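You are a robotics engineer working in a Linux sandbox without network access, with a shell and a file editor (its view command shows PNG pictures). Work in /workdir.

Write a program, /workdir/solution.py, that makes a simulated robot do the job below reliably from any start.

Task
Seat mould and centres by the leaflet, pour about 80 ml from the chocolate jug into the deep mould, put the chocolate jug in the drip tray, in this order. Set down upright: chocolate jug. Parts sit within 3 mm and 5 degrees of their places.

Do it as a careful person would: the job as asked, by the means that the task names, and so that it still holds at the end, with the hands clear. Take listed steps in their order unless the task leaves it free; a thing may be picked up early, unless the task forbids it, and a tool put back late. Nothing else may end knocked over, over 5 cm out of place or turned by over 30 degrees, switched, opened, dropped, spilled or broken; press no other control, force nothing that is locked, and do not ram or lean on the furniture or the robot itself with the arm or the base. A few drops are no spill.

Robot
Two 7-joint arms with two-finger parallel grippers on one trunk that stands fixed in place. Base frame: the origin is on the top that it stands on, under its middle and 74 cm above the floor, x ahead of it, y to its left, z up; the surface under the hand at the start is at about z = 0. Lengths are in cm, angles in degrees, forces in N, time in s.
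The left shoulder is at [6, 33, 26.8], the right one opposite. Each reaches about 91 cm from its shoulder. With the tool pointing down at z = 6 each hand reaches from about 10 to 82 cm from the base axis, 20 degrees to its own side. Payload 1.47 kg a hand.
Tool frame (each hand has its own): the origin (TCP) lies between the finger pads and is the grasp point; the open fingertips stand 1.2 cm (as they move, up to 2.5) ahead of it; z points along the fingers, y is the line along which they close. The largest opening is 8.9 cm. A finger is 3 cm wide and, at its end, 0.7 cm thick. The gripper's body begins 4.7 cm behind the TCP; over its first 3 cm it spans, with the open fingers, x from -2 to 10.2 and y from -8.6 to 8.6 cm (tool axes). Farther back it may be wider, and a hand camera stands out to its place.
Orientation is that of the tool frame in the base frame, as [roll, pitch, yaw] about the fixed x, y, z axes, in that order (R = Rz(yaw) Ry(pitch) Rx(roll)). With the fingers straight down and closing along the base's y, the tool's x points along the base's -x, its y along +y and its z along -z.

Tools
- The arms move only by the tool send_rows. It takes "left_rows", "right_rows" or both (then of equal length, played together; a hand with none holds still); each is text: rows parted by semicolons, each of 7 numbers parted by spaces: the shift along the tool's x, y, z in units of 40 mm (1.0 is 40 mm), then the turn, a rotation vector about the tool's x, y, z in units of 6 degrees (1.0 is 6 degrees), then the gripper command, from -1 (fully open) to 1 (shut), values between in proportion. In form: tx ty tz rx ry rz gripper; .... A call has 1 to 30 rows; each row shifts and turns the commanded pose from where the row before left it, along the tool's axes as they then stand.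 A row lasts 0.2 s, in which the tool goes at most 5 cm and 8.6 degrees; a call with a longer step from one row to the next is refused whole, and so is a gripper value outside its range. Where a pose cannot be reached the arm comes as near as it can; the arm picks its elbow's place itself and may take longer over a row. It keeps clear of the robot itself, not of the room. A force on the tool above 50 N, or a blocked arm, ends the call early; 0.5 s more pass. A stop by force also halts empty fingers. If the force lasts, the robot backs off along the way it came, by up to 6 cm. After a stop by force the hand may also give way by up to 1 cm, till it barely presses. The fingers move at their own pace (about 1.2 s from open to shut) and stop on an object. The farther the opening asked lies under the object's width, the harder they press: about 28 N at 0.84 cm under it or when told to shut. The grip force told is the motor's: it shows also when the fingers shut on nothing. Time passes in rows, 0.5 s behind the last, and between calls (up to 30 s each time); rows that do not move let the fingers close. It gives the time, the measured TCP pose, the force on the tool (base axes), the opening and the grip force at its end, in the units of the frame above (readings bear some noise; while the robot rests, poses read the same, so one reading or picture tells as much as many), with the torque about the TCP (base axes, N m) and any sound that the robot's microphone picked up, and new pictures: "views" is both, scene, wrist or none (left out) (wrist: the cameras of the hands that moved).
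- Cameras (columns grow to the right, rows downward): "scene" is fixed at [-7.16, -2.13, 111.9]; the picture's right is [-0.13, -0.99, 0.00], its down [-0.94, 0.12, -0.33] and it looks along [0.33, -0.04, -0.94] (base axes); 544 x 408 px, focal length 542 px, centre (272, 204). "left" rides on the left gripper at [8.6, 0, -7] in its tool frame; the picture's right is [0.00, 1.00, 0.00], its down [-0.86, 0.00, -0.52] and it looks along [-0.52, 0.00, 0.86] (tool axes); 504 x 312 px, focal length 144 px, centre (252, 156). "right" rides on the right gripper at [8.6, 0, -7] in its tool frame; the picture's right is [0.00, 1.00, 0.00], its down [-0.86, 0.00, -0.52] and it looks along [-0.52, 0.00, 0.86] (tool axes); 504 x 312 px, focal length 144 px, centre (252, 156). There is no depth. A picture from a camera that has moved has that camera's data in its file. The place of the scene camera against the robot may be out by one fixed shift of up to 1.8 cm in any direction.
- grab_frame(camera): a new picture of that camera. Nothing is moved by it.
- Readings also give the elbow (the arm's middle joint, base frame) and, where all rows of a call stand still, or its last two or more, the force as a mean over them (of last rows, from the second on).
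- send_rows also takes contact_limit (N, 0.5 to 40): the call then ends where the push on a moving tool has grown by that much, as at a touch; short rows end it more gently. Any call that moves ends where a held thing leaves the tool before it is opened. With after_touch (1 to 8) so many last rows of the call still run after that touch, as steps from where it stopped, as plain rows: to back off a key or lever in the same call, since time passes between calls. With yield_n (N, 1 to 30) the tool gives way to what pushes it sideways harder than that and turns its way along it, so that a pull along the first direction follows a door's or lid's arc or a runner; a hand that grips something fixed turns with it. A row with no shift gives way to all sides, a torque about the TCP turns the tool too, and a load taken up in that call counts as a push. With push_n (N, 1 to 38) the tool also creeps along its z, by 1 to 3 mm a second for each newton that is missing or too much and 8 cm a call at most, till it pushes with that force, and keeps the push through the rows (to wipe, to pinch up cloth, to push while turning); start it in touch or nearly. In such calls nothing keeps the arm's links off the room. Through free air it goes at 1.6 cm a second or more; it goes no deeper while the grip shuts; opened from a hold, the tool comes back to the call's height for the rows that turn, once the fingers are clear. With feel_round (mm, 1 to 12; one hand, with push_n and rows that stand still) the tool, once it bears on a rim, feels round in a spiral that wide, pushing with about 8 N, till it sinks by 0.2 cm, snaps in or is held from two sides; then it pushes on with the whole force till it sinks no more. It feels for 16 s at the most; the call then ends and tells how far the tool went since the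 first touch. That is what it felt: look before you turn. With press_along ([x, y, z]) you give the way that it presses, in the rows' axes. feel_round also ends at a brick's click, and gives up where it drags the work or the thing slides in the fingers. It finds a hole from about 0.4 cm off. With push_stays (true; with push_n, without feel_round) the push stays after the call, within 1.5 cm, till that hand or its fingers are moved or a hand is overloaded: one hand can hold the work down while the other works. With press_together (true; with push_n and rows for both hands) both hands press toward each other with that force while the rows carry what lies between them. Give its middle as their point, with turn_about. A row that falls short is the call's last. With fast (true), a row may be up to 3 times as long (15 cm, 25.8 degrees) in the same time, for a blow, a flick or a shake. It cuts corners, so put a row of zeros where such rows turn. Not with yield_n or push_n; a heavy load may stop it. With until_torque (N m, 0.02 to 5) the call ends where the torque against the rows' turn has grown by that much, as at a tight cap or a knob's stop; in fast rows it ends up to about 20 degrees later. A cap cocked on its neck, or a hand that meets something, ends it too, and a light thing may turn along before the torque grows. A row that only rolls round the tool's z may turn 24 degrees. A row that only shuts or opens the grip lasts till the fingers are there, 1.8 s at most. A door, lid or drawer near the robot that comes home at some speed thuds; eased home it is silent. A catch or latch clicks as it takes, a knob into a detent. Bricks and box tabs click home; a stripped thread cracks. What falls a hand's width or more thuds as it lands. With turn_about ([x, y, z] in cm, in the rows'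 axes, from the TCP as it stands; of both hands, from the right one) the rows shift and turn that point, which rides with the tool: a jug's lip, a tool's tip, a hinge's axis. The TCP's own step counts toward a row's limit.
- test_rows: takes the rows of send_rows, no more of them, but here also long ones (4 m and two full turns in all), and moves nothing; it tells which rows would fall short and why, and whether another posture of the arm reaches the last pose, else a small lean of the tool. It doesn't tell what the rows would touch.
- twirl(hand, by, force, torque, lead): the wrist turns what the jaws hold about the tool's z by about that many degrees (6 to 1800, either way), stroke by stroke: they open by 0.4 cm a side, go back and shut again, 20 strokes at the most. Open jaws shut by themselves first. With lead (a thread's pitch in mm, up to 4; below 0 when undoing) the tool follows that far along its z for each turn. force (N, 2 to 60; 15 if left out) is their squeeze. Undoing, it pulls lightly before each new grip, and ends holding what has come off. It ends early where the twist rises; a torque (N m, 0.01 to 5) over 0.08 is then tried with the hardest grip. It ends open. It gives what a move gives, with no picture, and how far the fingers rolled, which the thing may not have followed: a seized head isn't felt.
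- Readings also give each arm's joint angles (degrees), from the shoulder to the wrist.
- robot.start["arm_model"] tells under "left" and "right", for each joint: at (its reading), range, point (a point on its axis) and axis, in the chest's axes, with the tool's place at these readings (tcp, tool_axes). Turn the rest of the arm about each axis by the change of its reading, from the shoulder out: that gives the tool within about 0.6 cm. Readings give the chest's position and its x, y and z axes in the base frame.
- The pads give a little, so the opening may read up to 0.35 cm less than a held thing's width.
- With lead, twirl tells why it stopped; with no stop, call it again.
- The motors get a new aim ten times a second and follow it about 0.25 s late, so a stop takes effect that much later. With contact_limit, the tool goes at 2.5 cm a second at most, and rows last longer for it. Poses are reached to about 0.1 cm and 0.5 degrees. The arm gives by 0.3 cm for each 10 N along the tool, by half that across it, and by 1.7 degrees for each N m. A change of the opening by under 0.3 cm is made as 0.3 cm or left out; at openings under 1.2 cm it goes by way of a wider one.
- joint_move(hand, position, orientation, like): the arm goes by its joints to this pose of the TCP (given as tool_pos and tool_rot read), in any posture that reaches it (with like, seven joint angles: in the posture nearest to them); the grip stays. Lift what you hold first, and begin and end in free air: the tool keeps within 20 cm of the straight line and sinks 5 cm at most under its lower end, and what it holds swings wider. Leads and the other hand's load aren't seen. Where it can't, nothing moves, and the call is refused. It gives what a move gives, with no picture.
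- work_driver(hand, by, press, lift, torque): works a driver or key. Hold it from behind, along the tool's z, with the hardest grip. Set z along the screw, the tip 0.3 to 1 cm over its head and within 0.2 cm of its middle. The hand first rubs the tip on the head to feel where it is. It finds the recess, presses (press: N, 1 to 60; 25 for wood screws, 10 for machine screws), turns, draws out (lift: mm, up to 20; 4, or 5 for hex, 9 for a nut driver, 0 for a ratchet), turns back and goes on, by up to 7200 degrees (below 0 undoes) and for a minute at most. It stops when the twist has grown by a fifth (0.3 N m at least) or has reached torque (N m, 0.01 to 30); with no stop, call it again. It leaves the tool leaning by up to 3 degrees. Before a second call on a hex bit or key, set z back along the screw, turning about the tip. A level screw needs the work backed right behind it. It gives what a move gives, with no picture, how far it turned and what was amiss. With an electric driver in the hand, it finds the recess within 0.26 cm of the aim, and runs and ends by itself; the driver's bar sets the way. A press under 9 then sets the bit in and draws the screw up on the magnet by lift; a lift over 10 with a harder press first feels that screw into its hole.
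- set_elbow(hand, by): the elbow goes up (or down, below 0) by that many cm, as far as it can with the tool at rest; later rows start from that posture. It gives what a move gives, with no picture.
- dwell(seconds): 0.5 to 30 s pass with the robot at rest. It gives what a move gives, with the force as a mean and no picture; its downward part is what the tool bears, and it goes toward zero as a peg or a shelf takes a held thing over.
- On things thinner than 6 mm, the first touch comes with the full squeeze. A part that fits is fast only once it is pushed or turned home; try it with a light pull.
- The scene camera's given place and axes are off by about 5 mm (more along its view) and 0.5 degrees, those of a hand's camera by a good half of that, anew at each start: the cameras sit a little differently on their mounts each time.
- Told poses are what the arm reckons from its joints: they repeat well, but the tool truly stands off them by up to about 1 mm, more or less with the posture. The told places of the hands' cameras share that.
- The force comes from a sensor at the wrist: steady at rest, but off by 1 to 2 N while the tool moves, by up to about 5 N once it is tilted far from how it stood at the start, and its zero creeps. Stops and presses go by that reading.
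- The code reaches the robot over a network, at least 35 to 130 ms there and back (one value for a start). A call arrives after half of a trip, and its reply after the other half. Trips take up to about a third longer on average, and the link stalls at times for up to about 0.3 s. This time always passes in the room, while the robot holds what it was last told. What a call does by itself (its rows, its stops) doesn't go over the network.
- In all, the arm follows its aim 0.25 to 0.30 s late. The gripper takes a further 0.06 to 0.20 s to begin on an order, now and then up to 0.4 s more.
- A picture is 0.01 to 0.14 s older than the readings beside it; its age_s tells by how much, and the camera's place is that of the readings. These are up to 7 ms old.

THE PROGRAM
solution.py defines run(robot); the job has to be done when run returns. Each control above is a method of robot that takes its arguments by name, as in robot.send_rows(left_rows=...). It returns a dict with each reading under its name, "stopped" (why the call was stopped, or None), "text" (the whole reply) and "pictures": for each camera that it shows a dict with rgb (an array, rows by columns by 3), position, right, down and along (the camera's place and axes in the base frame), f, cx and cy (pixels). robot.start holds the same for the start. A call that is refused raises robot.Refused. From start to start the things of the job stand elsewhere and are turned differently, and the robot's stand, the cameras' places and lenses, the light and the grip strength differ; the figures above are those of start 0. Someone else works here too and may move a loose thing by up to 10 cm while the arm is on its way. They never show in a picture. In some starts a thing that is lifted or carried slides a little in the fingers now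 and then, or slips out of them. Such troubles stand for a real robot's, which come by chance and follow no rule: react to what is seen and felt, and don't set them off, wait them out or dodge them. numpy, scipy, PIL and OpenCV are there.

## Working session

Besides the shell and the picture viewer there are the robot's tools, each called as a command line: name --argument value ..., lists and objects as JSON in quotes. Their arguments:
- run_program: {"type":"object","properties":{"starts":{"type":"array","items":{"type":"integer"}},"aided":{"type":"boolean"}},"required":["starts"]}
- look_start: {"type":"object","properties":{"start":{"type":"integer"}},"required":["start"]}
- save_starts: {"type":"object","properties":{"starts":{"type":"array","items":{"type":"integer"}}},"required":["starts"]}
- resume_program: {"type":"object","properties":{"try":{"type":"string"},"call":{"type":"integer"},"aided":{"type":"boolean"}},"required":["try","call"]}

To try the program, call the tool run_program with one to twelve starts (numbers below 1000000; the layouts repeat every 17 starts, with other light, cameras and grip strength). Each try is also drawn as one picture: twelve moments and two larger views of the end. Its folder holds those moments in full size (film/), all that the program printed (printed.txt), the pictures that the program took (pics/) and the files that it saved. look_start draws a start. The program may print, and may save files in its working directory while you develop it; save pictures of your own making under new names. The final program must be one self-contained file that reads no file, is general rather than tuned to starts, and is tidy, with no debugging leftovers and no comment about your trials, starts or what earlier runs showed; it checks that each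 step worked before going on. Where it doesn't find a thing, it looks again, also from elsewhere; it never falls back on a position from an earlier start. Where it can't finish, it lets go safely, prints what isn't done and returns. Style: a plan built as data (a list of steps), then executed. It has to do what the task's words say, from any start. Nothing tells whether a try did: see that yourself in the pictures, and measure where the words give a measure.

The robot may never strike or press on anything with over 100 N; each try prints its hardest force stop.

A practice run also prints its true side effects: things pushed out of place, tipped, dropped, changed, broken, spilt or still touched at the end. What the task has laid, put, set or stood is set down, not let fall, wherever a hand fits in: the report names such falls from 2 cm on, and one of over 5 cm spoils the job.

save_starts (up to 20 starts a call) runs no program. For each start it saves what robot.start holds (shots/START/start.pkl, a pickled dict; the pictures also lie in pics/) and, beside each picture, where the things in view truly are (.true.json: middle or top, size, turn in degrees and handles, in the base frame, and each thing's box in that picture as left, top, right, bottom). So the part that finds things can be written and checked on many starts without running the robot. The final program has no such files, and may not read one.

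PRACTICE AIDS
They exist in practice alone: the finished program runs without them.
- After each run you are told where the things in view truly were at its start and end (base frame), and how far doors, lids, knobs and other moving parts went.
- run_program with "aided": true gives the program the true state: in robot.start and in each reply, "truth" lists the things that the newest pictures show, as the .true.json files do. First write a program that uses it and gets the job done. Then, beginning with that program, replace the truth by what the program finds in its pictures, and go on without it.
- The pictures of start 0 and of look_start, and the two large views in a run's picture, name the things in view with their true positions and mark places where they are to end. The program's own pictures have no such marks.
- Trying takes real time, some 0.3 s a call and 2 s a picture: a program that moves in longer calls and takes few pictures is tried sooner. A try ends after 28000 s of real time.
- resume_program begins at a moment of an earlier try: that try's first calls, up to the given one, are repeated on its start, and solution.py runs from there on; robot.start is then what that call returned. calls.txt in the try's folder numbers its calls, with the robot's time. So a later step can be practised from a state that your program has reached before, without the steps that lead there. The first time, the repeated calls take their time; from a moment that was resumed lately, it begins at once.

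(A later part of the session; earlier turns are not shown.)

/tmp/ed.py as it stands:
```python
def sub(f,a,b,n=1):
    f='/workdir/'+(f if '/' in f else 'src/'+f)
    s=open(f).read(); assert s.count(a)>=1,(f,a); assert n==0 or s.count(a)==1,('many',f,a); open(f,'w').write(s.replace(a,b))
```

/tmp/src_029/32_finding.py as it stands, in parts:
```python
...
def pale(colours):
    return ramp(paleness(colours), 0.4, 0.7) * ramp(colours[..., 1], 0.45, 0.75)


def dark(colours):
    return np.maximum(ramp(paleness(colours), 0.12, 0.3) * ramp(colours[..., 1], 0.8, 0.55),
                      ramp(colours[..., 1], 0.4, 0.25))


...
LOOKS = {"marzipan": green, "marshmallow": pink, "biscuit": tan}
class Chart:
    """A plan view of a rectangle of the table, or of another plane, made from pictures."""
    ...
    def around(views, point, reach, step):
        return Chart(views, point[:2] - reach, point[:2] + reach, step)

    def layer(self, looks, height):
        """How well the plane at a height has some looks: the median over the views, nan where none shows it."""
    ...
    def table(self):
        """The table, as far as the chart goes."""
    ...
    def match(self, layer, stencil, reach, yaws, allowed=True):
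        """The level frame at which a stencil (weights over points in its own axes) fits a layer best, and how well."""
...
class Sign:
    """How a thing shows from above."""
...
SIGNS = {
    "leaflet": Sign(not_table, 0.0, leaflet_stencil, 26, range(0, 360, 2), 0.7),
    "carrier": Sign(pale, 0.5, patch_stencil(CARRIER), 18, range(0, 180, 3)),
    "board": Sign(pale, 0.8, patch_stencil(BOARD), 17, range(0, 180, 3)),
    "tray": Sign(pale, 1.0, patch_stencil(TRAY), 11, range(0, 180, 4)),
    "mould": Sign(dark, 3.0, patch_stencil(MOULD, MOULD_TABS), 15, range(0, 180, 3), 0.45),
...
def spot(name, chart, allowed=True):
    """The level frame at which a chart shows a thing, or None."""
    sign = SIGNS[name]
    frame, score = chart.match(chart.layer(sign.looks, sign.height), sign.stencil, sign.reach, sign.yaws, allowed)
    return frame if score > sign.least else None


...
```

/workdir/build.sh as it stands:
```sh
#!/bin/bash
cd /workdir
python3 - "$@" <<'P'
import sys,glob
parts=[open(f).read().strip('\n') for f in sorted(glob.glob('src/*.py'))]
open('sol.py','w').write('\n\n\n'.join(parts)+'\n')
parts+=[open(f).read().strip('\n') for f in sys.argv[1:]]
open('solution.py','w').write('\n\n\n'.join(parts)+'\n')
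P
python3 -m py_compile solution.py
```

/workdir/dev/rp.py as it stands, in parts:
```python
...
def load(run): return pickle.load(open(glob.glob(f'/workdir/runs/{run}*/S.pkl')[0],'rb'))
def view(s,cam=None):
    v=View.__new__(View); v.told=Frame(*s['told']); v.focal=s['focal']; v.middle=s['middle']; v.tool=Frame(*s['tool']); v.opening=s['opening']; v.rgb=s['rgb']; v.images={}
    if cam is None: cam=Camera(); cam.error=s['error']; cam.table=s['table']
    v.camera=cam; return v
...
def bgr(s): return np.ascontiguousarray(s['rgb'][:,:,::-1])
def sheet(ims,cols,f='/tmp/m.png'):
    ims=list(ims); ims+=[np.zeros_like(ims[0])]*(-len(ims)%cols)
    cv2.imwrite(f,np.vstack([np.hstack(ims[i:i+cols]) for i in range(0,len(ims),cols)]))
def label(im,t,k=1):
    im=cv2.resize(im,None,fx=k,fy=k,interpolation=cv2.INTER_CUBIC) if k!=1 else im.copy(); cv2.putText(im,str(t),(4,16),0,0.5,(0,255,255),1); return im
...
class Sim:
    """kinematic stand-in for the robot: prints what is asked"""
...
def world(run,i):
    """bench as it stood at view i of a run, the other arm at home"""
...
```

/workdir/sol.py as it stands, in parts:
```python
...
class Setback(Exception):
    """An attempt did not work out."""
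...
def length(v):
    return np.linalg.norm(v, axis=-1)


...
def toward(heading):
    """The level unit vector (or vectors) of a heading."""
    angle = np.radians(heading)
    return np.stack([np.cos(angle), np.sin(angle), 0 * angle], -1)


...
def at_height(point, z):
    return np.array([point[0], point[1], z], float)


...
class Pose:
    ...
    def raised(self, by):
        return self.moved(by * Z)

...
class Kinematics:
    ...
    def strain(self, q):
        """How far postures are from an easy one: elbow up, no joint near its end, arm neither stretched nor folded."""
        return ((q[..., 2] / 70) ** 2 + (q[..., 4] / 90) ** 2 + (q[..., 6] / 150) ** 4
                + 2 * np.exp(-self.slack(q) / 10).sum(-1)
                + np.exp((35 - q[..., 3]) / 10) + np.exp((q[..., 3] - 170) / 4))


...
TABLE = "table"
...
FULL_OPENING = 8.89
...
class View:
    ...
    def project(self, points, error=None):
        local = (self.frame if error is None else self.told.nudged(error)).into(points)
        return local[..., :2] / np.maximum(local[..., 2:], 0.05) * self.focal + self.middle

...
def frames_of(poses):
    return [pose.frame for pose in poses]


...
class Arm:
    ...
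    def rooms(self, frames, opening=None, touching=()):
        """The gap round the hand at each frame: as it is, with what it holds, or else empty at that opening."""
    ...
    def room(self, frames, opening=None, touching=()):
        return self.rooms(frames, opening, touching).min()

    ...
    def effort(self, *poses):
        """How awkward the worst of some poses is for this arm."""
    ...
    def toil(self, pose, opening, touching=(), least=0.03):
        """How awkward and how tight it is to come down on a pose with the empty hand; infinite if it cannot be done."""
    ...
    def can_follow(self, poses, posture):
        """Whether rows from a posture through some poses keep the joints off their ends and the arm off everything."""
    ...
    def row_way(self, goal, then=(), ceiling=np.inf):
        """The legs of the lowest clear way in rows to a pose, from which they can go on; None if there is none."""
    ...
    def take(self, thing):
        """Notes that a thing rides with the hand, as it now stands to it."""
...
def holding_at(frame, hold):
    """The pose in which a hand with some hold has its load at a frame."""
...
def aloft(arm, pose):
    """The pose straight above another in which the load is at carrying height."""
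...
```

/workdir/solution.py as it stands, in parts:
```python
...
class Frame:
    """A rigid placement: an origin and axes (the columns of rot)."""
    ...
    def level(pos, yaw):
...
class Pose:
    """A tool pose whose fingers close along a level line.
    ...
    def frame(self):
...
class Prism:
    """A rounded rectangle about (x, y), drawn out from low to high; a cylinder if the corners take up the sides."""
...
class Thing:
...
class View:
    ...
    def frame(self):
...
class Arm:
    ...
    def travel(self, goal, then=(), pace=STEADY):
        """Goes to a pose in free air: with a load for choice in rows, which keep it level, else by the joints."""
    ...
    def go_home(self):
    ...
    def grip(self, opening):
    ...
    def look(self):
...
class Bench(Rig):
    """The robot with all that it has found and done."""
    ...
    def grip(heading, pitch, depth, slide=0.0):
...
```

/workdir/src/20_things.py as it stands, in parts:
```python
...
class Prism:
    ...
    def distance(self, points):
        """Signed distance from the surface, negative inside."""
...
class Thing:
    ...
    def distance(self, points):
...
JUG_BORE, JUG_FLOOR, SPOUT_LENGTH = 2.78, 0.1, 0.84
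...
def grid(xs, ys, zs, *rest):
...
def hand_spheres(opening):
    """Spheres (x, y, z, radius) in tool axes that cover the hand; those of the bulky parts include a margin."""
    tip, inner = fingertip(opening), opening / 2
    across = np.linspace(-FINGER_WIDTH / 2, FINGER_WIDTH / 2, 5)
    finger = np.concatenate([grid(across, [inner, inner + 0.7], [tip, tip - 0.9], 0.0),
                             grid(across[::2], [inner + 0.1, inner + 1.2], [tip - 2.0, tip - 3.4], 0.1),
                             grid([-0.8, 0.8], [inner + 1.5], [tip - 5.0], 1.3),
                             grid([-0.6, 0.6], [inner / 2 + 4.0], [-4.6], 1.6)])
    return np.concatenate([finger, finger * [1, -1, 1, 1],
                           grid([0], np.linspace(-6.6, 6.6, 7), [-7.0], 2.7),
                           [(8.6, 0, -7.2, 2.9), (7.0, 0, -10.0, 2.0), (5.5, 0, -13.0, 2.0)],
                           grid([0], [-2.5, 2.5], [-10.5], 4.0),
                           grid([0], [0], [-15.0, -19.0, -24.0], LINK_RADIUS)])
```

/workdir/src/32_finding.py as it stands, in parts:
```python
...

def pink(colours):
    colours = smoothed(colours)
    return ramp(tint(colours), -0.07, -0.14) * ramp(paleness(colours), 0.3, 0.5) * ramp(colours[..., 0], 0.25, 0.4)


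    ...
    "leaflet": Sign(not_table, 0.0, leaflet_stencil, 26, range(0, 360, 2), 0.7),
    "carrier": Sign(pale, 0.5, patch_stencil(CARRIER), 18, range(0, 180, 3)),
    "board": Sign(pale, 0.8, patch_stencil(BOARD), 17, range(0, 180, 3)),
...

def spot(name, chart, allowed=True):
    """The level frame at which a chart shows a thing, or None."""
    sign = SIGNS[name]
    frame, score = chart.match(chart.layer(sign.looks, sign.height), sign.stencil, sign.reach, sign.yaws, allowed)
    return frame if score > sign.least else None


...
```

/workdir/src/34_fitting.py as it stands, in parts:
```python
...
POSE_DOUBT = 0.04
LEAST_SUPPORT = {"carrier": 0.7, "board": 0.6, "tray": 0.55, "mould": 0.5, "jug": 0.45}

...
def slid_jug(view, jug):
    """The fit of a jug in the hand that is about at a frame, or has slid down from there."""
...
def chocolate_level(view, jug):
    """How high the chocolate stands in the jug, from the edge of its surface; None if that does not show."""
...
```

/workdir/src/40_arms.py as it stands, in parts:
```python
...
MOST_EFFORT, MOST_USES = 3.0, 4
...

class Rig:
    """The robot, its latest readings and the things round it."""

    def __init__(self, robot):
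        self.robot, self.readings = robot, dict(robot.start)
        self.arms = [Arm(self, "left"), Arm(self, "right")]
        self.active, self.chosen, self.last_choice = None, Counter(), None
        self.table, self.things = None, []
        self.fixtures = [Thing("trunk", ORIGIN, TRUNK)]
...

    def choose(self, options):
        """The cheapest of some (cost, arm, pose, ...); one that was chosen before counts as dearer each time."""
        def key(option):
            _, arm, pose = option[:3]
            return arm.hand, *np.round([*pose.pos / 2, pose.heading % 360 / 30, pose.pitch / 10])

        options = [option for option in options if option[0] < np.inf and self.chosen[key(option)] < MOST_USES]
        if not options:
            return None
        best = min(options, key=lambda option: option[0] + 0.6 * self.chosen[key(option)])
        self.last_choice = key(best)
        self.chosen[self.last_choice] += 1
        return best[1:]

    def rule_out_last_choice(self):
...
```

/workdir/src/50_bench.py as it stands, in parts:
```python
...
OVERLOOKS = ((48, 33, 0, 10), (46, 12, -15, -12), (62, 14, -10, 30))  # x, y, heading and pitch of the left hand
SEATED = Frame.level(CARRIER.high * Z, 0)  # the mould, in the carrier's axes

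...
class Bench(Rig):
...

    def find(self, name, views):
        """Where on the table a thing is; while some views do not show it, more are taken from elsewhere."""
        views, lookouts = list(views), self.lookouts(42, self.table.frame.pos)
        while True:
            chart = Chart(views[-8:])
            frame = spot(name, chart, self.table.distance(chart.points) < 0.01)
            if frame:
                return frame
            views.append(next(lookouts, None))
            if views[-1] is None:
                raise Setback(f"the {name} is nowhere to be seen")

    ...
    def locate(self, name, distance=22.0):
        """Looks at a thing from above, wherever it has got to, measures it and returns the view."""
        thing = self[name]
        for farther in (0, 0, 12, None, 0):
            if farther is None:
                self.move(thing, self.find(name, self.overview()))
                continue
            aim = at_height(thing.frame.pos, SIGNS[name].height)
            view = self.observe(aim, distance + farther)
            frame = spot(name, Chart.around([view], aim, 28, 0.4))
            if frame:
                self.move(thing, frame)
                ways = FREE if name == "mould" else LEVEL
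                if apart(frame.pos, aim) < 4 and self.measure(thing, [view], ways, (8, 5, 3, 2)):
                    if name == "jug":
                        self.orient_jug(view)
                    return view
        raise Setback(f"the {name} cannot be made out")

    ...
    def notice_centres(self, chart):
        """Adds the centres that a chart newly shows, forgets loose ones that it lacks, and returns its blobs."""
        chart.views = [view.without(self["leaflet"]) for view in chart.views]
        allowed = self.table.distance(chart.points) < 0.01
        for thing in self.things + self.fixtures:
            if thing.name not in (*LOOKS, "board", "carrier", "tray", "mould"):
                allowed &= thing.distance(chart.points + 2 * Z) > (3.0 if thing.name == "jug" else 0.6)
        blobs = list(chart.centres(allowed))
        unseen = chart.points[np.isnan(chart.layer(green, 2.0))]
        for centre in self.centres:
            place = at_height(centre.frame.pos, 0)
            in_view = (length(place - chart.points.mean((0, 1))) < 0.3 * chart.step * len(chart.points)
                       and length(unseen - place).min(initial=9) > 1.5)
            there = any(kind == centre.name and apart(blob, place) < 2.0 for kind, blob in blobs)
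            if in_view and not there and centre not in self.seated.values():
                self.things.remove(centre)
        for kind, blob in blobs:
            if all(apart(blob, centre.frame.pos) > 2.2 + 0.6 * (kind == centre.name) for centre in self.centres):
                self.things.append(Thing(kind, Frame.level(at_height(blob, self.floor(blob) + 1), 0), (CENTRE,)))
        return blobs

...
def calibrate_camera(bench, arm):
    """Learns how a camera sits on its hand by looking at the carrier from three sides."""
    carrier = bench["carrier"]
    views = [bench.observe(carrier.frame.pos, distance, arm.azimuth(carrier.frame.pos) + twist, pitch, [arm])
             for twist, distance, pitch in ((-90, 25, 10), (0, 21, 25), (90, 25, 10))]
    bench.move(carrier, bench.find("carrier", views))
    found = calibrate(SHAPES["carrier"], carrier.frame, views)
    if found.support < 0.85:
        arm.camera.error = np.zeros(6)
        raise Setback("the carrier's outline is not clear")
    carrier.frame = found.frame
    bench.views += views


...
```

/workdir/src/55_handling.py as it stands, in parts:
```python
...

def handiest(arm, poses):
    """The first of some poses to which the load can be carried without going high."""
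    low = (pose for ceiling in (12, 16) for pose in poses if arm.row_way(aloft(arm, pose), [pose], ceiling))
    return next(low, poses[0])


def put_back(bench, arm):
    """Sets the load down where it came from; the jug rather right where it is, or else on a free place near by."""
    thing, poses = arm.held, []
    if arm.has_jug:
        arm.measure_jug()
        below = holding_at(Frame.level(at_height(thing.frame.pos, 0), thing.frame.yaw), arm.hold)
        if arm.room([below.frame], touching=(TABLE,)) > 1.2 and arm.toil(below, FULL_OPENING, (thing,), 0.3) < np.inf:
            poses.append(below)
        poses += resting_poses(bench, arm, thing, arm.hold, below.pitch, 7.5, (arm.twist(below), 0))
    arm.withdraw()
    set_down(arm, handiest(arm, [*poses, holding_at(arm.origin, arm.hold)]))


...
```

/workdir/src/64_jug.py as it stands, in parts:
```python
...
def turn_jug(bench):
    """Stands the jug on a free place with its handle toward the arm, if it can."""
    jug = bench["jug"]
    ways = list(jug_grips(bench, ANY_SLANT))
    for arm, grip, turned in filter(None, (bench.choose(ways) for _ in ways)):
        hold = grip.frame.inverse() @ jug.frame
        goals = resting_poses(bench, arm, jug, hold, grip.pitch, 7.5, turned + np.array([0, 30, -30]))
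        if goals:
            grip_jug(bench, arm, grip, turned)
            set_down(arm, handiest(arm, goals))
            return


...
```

run_program --starts '[356]' --aided true

```text
start 356: the program crashed; ended at 7 s after 3 calls; force stops 1, the hardest at 50 N; side effects: deep mould is still touched; picture: runs/043_start356/film.png
truly, at the start (base frame, cm): steel carrier middle [28.1, -4.0, 0.7], turned 4.0 degrees; deep mould middle [41.4, -31.9, 3.0], turned -86.0 degrees; marshmallow centre middle [26.3, 43.4, 1.0], turned -171.0 degrees; biscuit centre middle [30.5, 38.3, 1.8], turned -83.0 degrees; marzipan centre middle [36.8, 44.7, 1.0], turned -168.0 degrees; biscuit centre middle [31.1, 33.1, 1.8], turned -83.0 degrees; marzipan centre middle [44.7, 25.9, 1.0], turned 6.0 degrees; marshmallow centre middle [23.1, 29.4, 1.8], turned -100.0 degrees; marshmallow centre middle [28.5, 24.8, 1.8], turned 109.0 degrees; marzipan centre middle [49.5, 24.8, 1.0], turned -153.0 degrees; biscuit centre middle [31.7, 27.9, 1.8], turned -83.0 degrees; marzipan centre middle [40.5, 8.8, 1.0], turned 99.0 degrees; biscuit centre middle [44.4, 3.1, 1.0], turned -147.0 degrees; marshmallow centre middle [33.4, 10.0, 1.0], turned -96.0 degrees; chocolate jug middle [21.5, -23.4, 4.3], turned 59.0 degrees; drip tray top [23.5, -38.7, 0.4], turned -61.0 degrees
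truly, at the end (base frame, cm): steel carrier middle [28.1, -4.0, 0.7], turned 4.0 degrees; deep mould middle [40.7, -30.9, 4.7], turned -87.0 degrees; marshmallow centre middle [26.3, 43.4, 1.0], turned -171.0 degrees; biscuit centre middle [30.5, 38.3, 1.8], turned -83.0 degrees; marzipan centre middle [36.8, 44.7, 1.0], turned -168.0 degrees; biscuit centre middle [31.1, 33.1, 1.8], turned -83.0 degrees; marzipan centre middle [44.7, 25.9, 1.0], turned 6.0 degrees; marshmallow centre middle [23.1, 29.4, 1.8], turned -100.0 degrees; marshmallow centre middle [28.5, 24.8, 1.8], turned 109.0 degrees; marzipan centre middle [49.5, 24.8, 1.0], turned -153.0 degrees; biscuit centre middle [31.7, 27.9, 1.8], turned -83.0 degrees; marzipan centre middle [40.5, 8.8, 1.0], turned 99.0 degrees; biscuit centre middle [44.4, 3.1, 1.0], turned -147.0 degrees; marshmallow centre middle [33.4, 10.0, 1.0], turned -96.0 degrees; chocolate jug middle [21.5, -23.4, 4.3], turned 59.0 degrees; drip tray top [23.5, -38.7, 0.4], turned -61.0 degrees
Traceback (most recent call last):
  File "solution.py", line 2411, in run
    jm(R,Pose(np.array([38.,-16,24]),90,100))
    ~~^^^^^^^^^^^^^^^^^^^^^^^^^^^^^^^^^^^^^^^
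  File "solution.py", line 2408, in jm
    a.swing(q)
    ~~~~~~~^^^
  File "solution.py", line 1213, in swing
    self.swing((self.posture + posture) / 2)
    ~~~~~~~~~~^^^^^^^^^^^^^^^^^^^^^^^^^^^^^^
  File "solution.py", line 1219, in swing
    self.confirm(goal, reply["stopped"])
    ~~~~~~~~~~~~^^^^^^^^^^^^^^^^^^^^^^^^
  File "solution.py", line 1145, in confirm
    raise Setback(f"the {self.hand} arm was stopped: {stopped}")
<run_path>.Setback: the right arm was stopped: stopped (right hand): the force on the tool passed its limit at 50 N (the readings are from after the stop); the commanded pose is now the measured one
```

```bash
cd /workdir && cat > dev/handpics.py <<'E'
def run(robot):
    b=Bench(robot); L,R=b.arms
    b.table=Thing('table',Frame.level([34,0,0],0),(Prism(88.,139.,-1.,0.),))
    b.things=[Thing('all',Frame.level([34,0,0],0),(Prism(88.,139.,0.,10.),)),Thing('leaflet',Frame.level([70,0,0],0),(Prism(30.,60.,0.,27.),))]
    out=[]
    R.go_home(); L.go_home(); L.grip(2.0)
    R.travel(Pose(np.array([36.,-16,30]),75,85))
    for h in (0,90,180,-90):
        P=Pose(np.array([38.,8,17]),h,0)
        try: L.travel(P)
        except Exception as e: print(h,e); continue
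        v=R.look(); out.append(dict(rgb=v.rgb,told=(v.told.pos,v.told.rot),focal=v.focal,middle=v.middle,tool=(v.tool.pos,v.tool.rot),opening=v.opening,error=np.zeros(6),table=None,other=(L.frame.pos,L.frame.rot),h=h))
    import pickle; pickle.dump(out,open('S.pkl','wb'))
E
./build.sh dev/handpics.py; ./py - <<'E'
from rp import *
import solution as s
r=Sim('041_start356'); b=r.b=Bench(r); L,R=b.arms
b.table=Thing('table',Frame.level([34,0,0],0),(Prism(88.,139.,-1.,0.),))
b.things=[Thing('all',Frame.level([34,0,0],0),(Prism(88.,139.,0.,10.),)),Thing('leaflet',Frame.level([70,0,0],0),(Prism(30.,60.,0.,27.),))]
R.go_home(); L.go_home(); R.travel(Pose(np.array([36.,-16,30]),75,85))
for h in (0,90,180,-90): L.travel(Pose(np.array([38.,8,17]),h,0))
E
```

```text
 joint right [ -6 -19   5 116   2  73  -2] [ 48. -33.  37.] h0 p10 stray 3.1
 joint left [ -6 -19   5 116   2  73  -2] [48. 33. 37.] h-0 p10 stray 1.7
 joint right [  47  -66  -44  164   57   40 -103] [ 36. -16.  37.] h75 p85 stray 2.3
 joint right [  -2  -34  -11  165   84   80 -131] [ 36. -16.  30.] h75 p85 stray 1.0
 joint left [ -6 -34   5 116   2  73  -2] [43.96 32.57 47.46] h0 p25 stray 0.4
 joint left [ 33 -23   5 136   1  52  37] [38.97  7.36 27.81] h-1 p13 stray 3.5
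 joint left [ 33  -8   5 136   1  52  37] [38.  8. 17.] h0 p-0 stray 0.4
 joint left [ 30  -8   7 136   1  52 127] [38.  8. 17.] h90 p0 stray 0.0
 joint left [  53   -8  -14  136   -3   52 -140] [38.  8. 17.] h180 p-0 stray 0.1
 joint left [ 36  -8   2 136   0  52 -52] [38.  8. 17.] h-90 p0 stray 0.1
```

run_program --starts '[356]' --aided true

```text
start 356: the program ran to its end; ended at 30 s after 15 calls; force stops 0; side effects: none; picture: runs/044_start356/film.png
truly, at the start (base frame, cm): steel carrier middle [28.1, -4.0, 0.7], turned 4.0 degrees; deep mould middle [41.4, -31.9, 3.0], turned -86.0 degrees; marshmallow centre middle [26.3, 43.4, 1.0], turned -171.0 degrees; biscuit centre middle [30.5, 38.3, 1.8], turned -83.0 degrees; marzipan centre middle [36.8, 44.7, 1.0], turned -168.0 degrees; biscuit centre middle [31.1, 33.1, 1.8], turned -83.0 degrees; marzipan centre middle [44.7, 25.9, 1.0], turned 6.0 degrees; marshmallow centre middle [23.1, 29.4, 1.8], turned -100.0 degrees; marshmallow centre middle [28.5, 24.8, 1.8], turned 109.0 degrees; marzipan centre middle [49.5, 24.8, 1.0], turned -153.0 degrees; biscuit centre middle [31.7, 27.9, 1.8], turned -83.0 degrees; marzipan centre middle [40.5, 8.8, 1.0], turned 99.0 degrees; biscuit centre middle [44.4, 3.1, 1.0], turned -147.0 degrees; marshmallow centre middle [33.4, 10.0, 1.0], turned -96.0 degrees; chocolate jug middle [21.5, -23.4, 4.3], turned 59.0 degrees; drip tray top [23.5, -38.7, 0.4], turned -61.0 degrees
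truly, at the end (base frame, cm): steel carrier middle [28.1, -4.0, 0.7], turned 4.0 degrees; deep mould middle [41.4, -31.9, 3.0], turned -86.0 degrees; marshmallow centre middle [26.3, 43.4, 1.0], turned -171.0 degrees; biscuit centre middle [30.5, 38.3, 1.8], turned -83.0 degrees; marzipan centre middle [36.8, 44.7, 1.0], turned -168.0 degrees; biscuit centre middle [31.1, 33.1, 1.8], turned -83.0 degrees; marzipan centre middle [44.7, 25.9, 1.0], turned 6.0 degrees; marshmallow centre middle [23.1, 29.4, 1.8], turned -100.0 degrees; marshmallow centre middle [28.5, 24.8, 1.8], turned 109.0 degrees; marzipan centre middle [49.5, 24.8, 1.0], turned -153.0 degrees; biscuit centre middle [31.7, 27.9, 1.8], turned -83.0 degrees; marzipan centre middle [40.5, 8.8, 1.0], turned 99.0 degrees; biscuit centre middle [44.4, 3.1, 1.0], turned -147.0 degrees; marshmallow centre middle [33.4, 10.0, 1.0], turned -96.0 degrees; chocolate jug middle [21.5, -23.4, 4.3], turned 59.0 degrees; drip tray top [23.5, -38.7, 0.4], turned -61.0 degrees
```

```bash
cd /workdir && ./py - <<'E'
from rp import *
S=load('044_start356'); ims=[]
for s in S:
    v=view(s); F=Frame(*s['other']); k=4
    u,w=v.project(F.out([1,0,-10])).round().astype(int); a,b=58,90
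    im=cv2.copyMakeBorder(bgr(s),200,200,200,200,0)[w+200-b:w+200+b,u+200-a:u+200+a]; im=np.clip((im/255.)**0.8*255,0,255).astype(np.uint8)
    im=cv2.resize(im,None,fx=k,fy=k,interpolation=cv2.INTER_CUBIC)
    P=lambda p:tuple(((v.project(F.out(p))-(u-a,w-b)+0.5)*k-0.5).round().astype(int))
    if s['h'] in (0,180):
        for x in (-6,-4,-2,0,4,8):
            for z in (0,-4,-8,-12,-16,-20): cv2.circle(im,P([x,0,z]),2,(0,255,0) if x else (0,0,255),-1)
    else:
        for y in (-8,-4,0,4,8):
            for z in (0,-4,-8,-12,-16,-20): cv2.circle(im,P([0,y,z]),2,(0,255,0) if y else (0,0,255),-1)
    ims.append(label(im,s['h']))
sheet(ims,len(ims))
E
```

```text
(no output)
```

View /tmp/m.png

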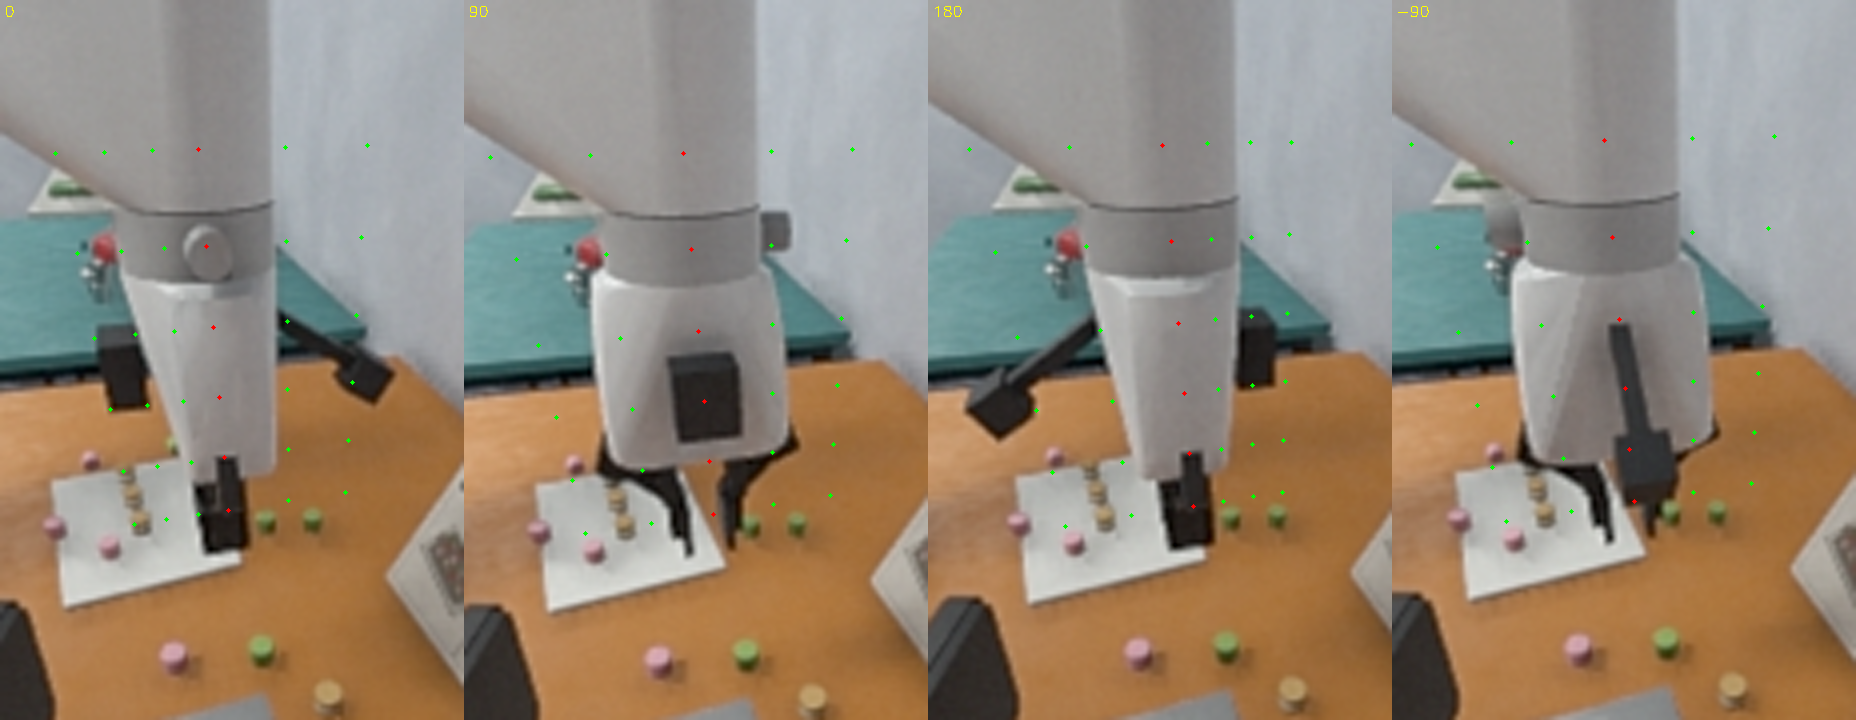

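```bash
cd /workdir; ./py - <<'E'
from rp import *
b,a,s=world('041_start350',121)
j=b['jug']; j.frame=Frame(np.array([36.66,-9.74,0.03]),j.frame.rot); a.asked=0.0; a.take(j)
below=holding_at(Frame.level(at_height(j.frame.pos,0),j.frame.yaw),a.hold)
print(below, a.room([below.frame],touching=(TABLE,)), a.toil(below,FULL_OPENING,(j,),0.3), a.effort(below), a.effort(below.raised(4)), a.room(frames_of([below.raised(z) for z in (0,1.5,4)]),FULL_OPENING,(j,)))
print(a.rooms(frames_of([below.raised(z) for z in (0,1.5,4)]),FULL_OPENING,(j,)))
print(a.row_way(aloft(a,below),[below],12) is not None, a.model.strain(a.posture), a.can_follow([below],a.posture))
E
```

```text
Pose(pos=array([ 36.77, -10.12,   9.61]), heading=101.75572576386821, pitch=34.942485443844056) 2.6007444535405195 inf 1.466324430257842 1.676781256707176 -0.14679366428983087
[ 2.6   1.49 -0.15]
False 1.506520768988059 True
```

```bash
cd /workdir && ./py - <<'E'
from ed import sub
sub('20_things.py', '''                           grid([0], [-2.5, 2.5], [-10.5], 4.0),
''', '''                           grid([0], [-2.5, 2.5], [-10.5], 4.0),
                           grid([-5.5], [-1.4, 0, 1.4], [-8.2, -10.0, -11.8], 0.4),
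''')
sub('32_finding.py', '''def pink(colours):''', '''def pale_or_dark(colours):
    return np.maximum(pale(colours), dark(colours))


def pink(colours):''')
sub('32_finding.py', '"carrier": Sign(pale, 0.5,', '"carrier": Sign(pale_or_dark, 0.5,')
sub('32_finding.py', 'def spot(name, chart, allowed=True):', 'def spot(name, chart, allowed):')
sub('34_fitting.py', '{"carrier": 0.7,', '{"carrier": 0.83,')
sub('50_bench.py', '''SEATED = Frame''', '''PLATES = {"carrier", "board", "tray"}
SEATED = Frame''')
sub('50_bench.py', '''    def find(self, name, views):''', '''    def spot(self, name, chart):
        """The level frame at which a chart shows a thing on the table, or None; a plate is not where another is."""
        sign, allowed = SIGNS[name], self.table.distance(chart.points) < 0.01
        for thing in self.things:
            if name in PLATES and thing.name in PLATES - {name}:
                allowed &= thing.distance(chart.points) > 0.01
        frame, score = chart.match(chart.layer(sign.looks, sign.height), sign.stencil, sign.reach, sign.yaws, allowed)
        return frame if score > sign.least else None

    def find(self, name, views):''')
sub('32_finding.py', '''def spot(name, chart, allowed):
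    """The level frame at which a chart shows a thing, or None."""
    sign = SIGNS[name]
    frame, score = chart.match(chart.layer(sign.looks, sign.height), sign.stencil, sign.reach, sign.yaws, allowed)
    return frame if score > sign.least else None


''', '')
sub('50_bench.py', '''            chart = Chart(views[-8:])
            frame = spot(name, chart, self.table.distance(chart.points) < 0.01)
''', '''            frame = self.spot(name, Chart(views[-8:]))
''')
sub('50_bench.py', 'frame = spot(name, Chart.around(', 'frame = self.spot(name, Chart.around(')
sub('50_bench.py', '''thing.name not in (*LOOKS, "board", "carrier", "tray", "mould")''', '''thing.name not in (*LOOKS, *PLATES, "mould")''')
sub('50_bench.py', '''    """Learns how a camera sits on its hand by looking at the carrier from three sides."""
    carrier = bench["carrier"]
''', '''    """Learns how a camera sits on its hand by looking at the carrier from three sides."""
    carrier, board = bench["carrier"], bench["board"]
''')
sub('50_bench.py', '''        raise Setback("the carrier's outline is not clear")''', '''        carrier.frame, board.frame = board.frame, carrier.frame
        raise Setback("the carrier's outline does not fit; it may have been mixed up with the board")''')
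sub('40_arms.py', '''        def key(option):
            _, arm, pose = option[:3]
            return arm.hand, *np.round([*pose.pos / 2, pose.heading % 360 / 30, pose.pitch / 10])

        options = [option for option in options if option[0] < np.inf and self.chosen[key(option)] < MOST_USES]
        if not options:
            return None
        best = min(options, key=lambda option: option[0] + 0.6 * self.chosen[key(option)])
        self.last_choice = key(best)
        self.chosen[self.last_choice] += 1
        return best[1:]
''', '''        options = [option for option in options if option[0] < np.inf and self.uses(*option[1:3]) < MOST_USES]
        if not options:
            return None
        best = min(options, key=lambda option: option[0] + 0.6 * self.uses(*option[1:3]))
        self.note_choice(*best[1:3])
        return best[1:]
''')
sub('40_arms.py', '''    def choose(self, options):''', '''    def uses(self, arm, pose):
        return self.chosen[choice(arm, pose)]

    def note_choice(self, arm, pose):
        self.last_choice = choice(arm, pose)
        self.chosen[self.last_choice] += 1

    def choose(self, options):''')
sub('40_arms.py', '''class Rig:''', '''def choice(arm, pose):
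    """What tells one choice of an arm and a pose from another."""
    return arm.hand, *np.round([*pose.pos / 2, pose.heading % 360 / 30, pose.pitch / 10])


class Rig:''')
sub('55_handling.py', '''def handiest(arm, poses):
    """The first of some poses to which the load can be carried without going high."""
    low = (pose for ceiling in (12, 16) for pose in poses if arm.row_way(aloft(arm, pose), [pose], ceiling))
    return next(low, poses[0])
''', '''def handiest(bench, arm, poses):
    """The first of some poses to which the load can be carried without going high; untried ones come first."""
    poses = sorted(poses, key=lambda pose: bench.uses(arm, pose))
    low = (pose for ceiling in (12, 16) for pose in poses if arm.row_way(aloft(arm, pose), [pose], ceiling))
    best = next(low, poses[0])
    bench.note_choice(arm, best)
    return best
''')
sub('55_handling.py', 'handiest(arm, [*poses', 'handiest(bench, arm, [*poses')
sub('62_centres.py', 'handiest(arm, goals)', 'handiest(bench, arm, goals)')
sub('64_jug.py', 'handiest(arm, goals)', 'handiest(bench, arm, goals)')
E
./build.sh dev/log.py; cat dev/gx.py | head -60; ./py - <<'E'
from rp import *
ims=[]
for run in ('041_start354','041_start356','041_start347','041_start341'):
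    S=load(run)
    for i,s in enumerate(S):
        if s['tag'].startswith('observe<gauge') and i>len(S)-10:
            j=[t for t in s['things'] if t[0]=='jug'][0]; jug=Frame(j[1],j[2]); v=view(s)
            F=slid_jug(v,jug); lev=chocolate_level(v,F.frame)
            im=bgr(s); im=np.clip((im/255.)**0.6*255,0,255).astype(np.uint8)
            k=4; u,w=v.project(jug.out(4*Z)).round().astype(int); r=48
            im=cv2.resize(im[w-r:w+r,u-r:u+r],None,fx=k,fy=k,interpolation=cv2.INTER_CUBIC)
            for L,c in ((lev,(0,255,0)),(0.8,(0,0,255))):
              if L is not None:
                for p in v.project(F.frame.out(JUG_BORE*toward(np.arange(0,360,20)+c[1]/25)+L*Z)):
                    cv2.circle(im,tuple(((p-(u-r,w-r)+0.5)*k-0.5).round().astype(int)),1,c,-1)
            print(run,i,F.frame.pos-jug.pos,round(F.support,2),lev, length(v.frame.pos-jug.out(8.5*Z)),v.focal, s['error'])
            ims.append(label(im,f'{run[-3:]} {i} {lev}'))
sheet(ims,4)
E
```

```text
def _jugviews(b,tag):
    b.locate('jug',16); jug=b['jug']; v=b.observe(jug.frame.out(8.5*Z),12); a=b.active; h=a.pose.heading
    for up,offs in ((9,[(0,0),(2.2,0),(0,2.2),(-2.2,0),(0,-2.2)]),(6.5,[(0,0),(1.8,0),(-1.8,0)]),(13,[(0,0),(3,0),(-3,0)])):
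        for f,l in offs:
            p=pose_with(CAMERA_PLACE,jug.frame.out(8.5*Z)+up*Z+f*toward(h)+l*toward(h+90),h,10)
            if a.room([p.frame])<0.8: _log('no room',up,f,l); continue
            try: a.line(p,GENTLE)
            except Setback: continue
            a.look(); _S[-1]['tag']=f'{tag} {up} {f} {l}'
    a.rise(6)
def run(robot):
    global tilt_keeping,gauge
    try:
        b=Bench(robot); _B['b']=b
        execute(b,preparation(b)[:3]+[Step('mould',seat_mould),Step('views',_jugviews,('full',))])
        n=int(round(abs(robot.start['left_tool_pos'][0]*100+robot.start['right_tool_pos'][1]*100)))
        T=[74,78,82,85,87,89.9][n%6]; print('TILT',T); _log('TILT',T)
        tilt_keeping=lambda v: 60 if v>60 else T
        g=gauge; seq=iter([96]+[0]*9)
        def gauge(b,a):
            g(b,a); b.dwell(3); _log('WEIGH',a.reading('mean force')); return next(seq)
        execute(b,[Step('pour',pour,(80,),4),Step('tray',stand_jug_in_tray),Step('views',_jugviews,('rest',))])
    finally:
        _pk.dump({k:v for k,v in robot.start.items() if k!='pictures'},open('start.pkl','wb')); _pk.dump(_S,open('S.pkl','wb'))
041_start354 173 [ 0.02  0.02 -0.16] 0.75 0.16 11.743970472821825 143.5 [-0.06 -0.04 -0.66  0.03  0.02  0.04]
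041_start354 174 [ 0.03  0.02 -0.12] 0.78 0.36 11.142920353746065 143.5 [-0.06 -0.04 -0.66  0.03  0.02  0.04]
041_start356 181 [ 0.05 -0.   -0.08] 0.76 0.24 11.21322564552907 143.5 [ 0.16 -0.22 -0.34  0.18  0.38  0.01]
041_start356 182 [ 0.05  0.05 -0.14] 0.78 0.36 10.71943636889716 143.5 [ 0.16 -0.22 -0.34  0.18  0.38  0.01]
041_start347 151 [ 0.01 -0.01 -0.01] 0.78 0.84 11.392010299954809 143.5 [-0.17  0.2  -0.27 -0.16  0.23 -0.16]
041_start347 152 [-0.01 -0.01 -0.01] 0.8 0.8 10.905055041518642 143.5 [-0.17  0.2  -0.27 -0.16  0.23 -0.16]
041_start341 142 [-0.   -0.    0.12] 0.76 0.64 10.953596325009926 143.5 [ 0.08  0.31  0.18 -0.01  0.26  0.05]
041_start341 143 [-0.01  0.02  0.1 ] 0.73 0.64 10.428297737747203 143.5 [ 0.08  0.31  0.18 -0.01  0.26  0.05]
```

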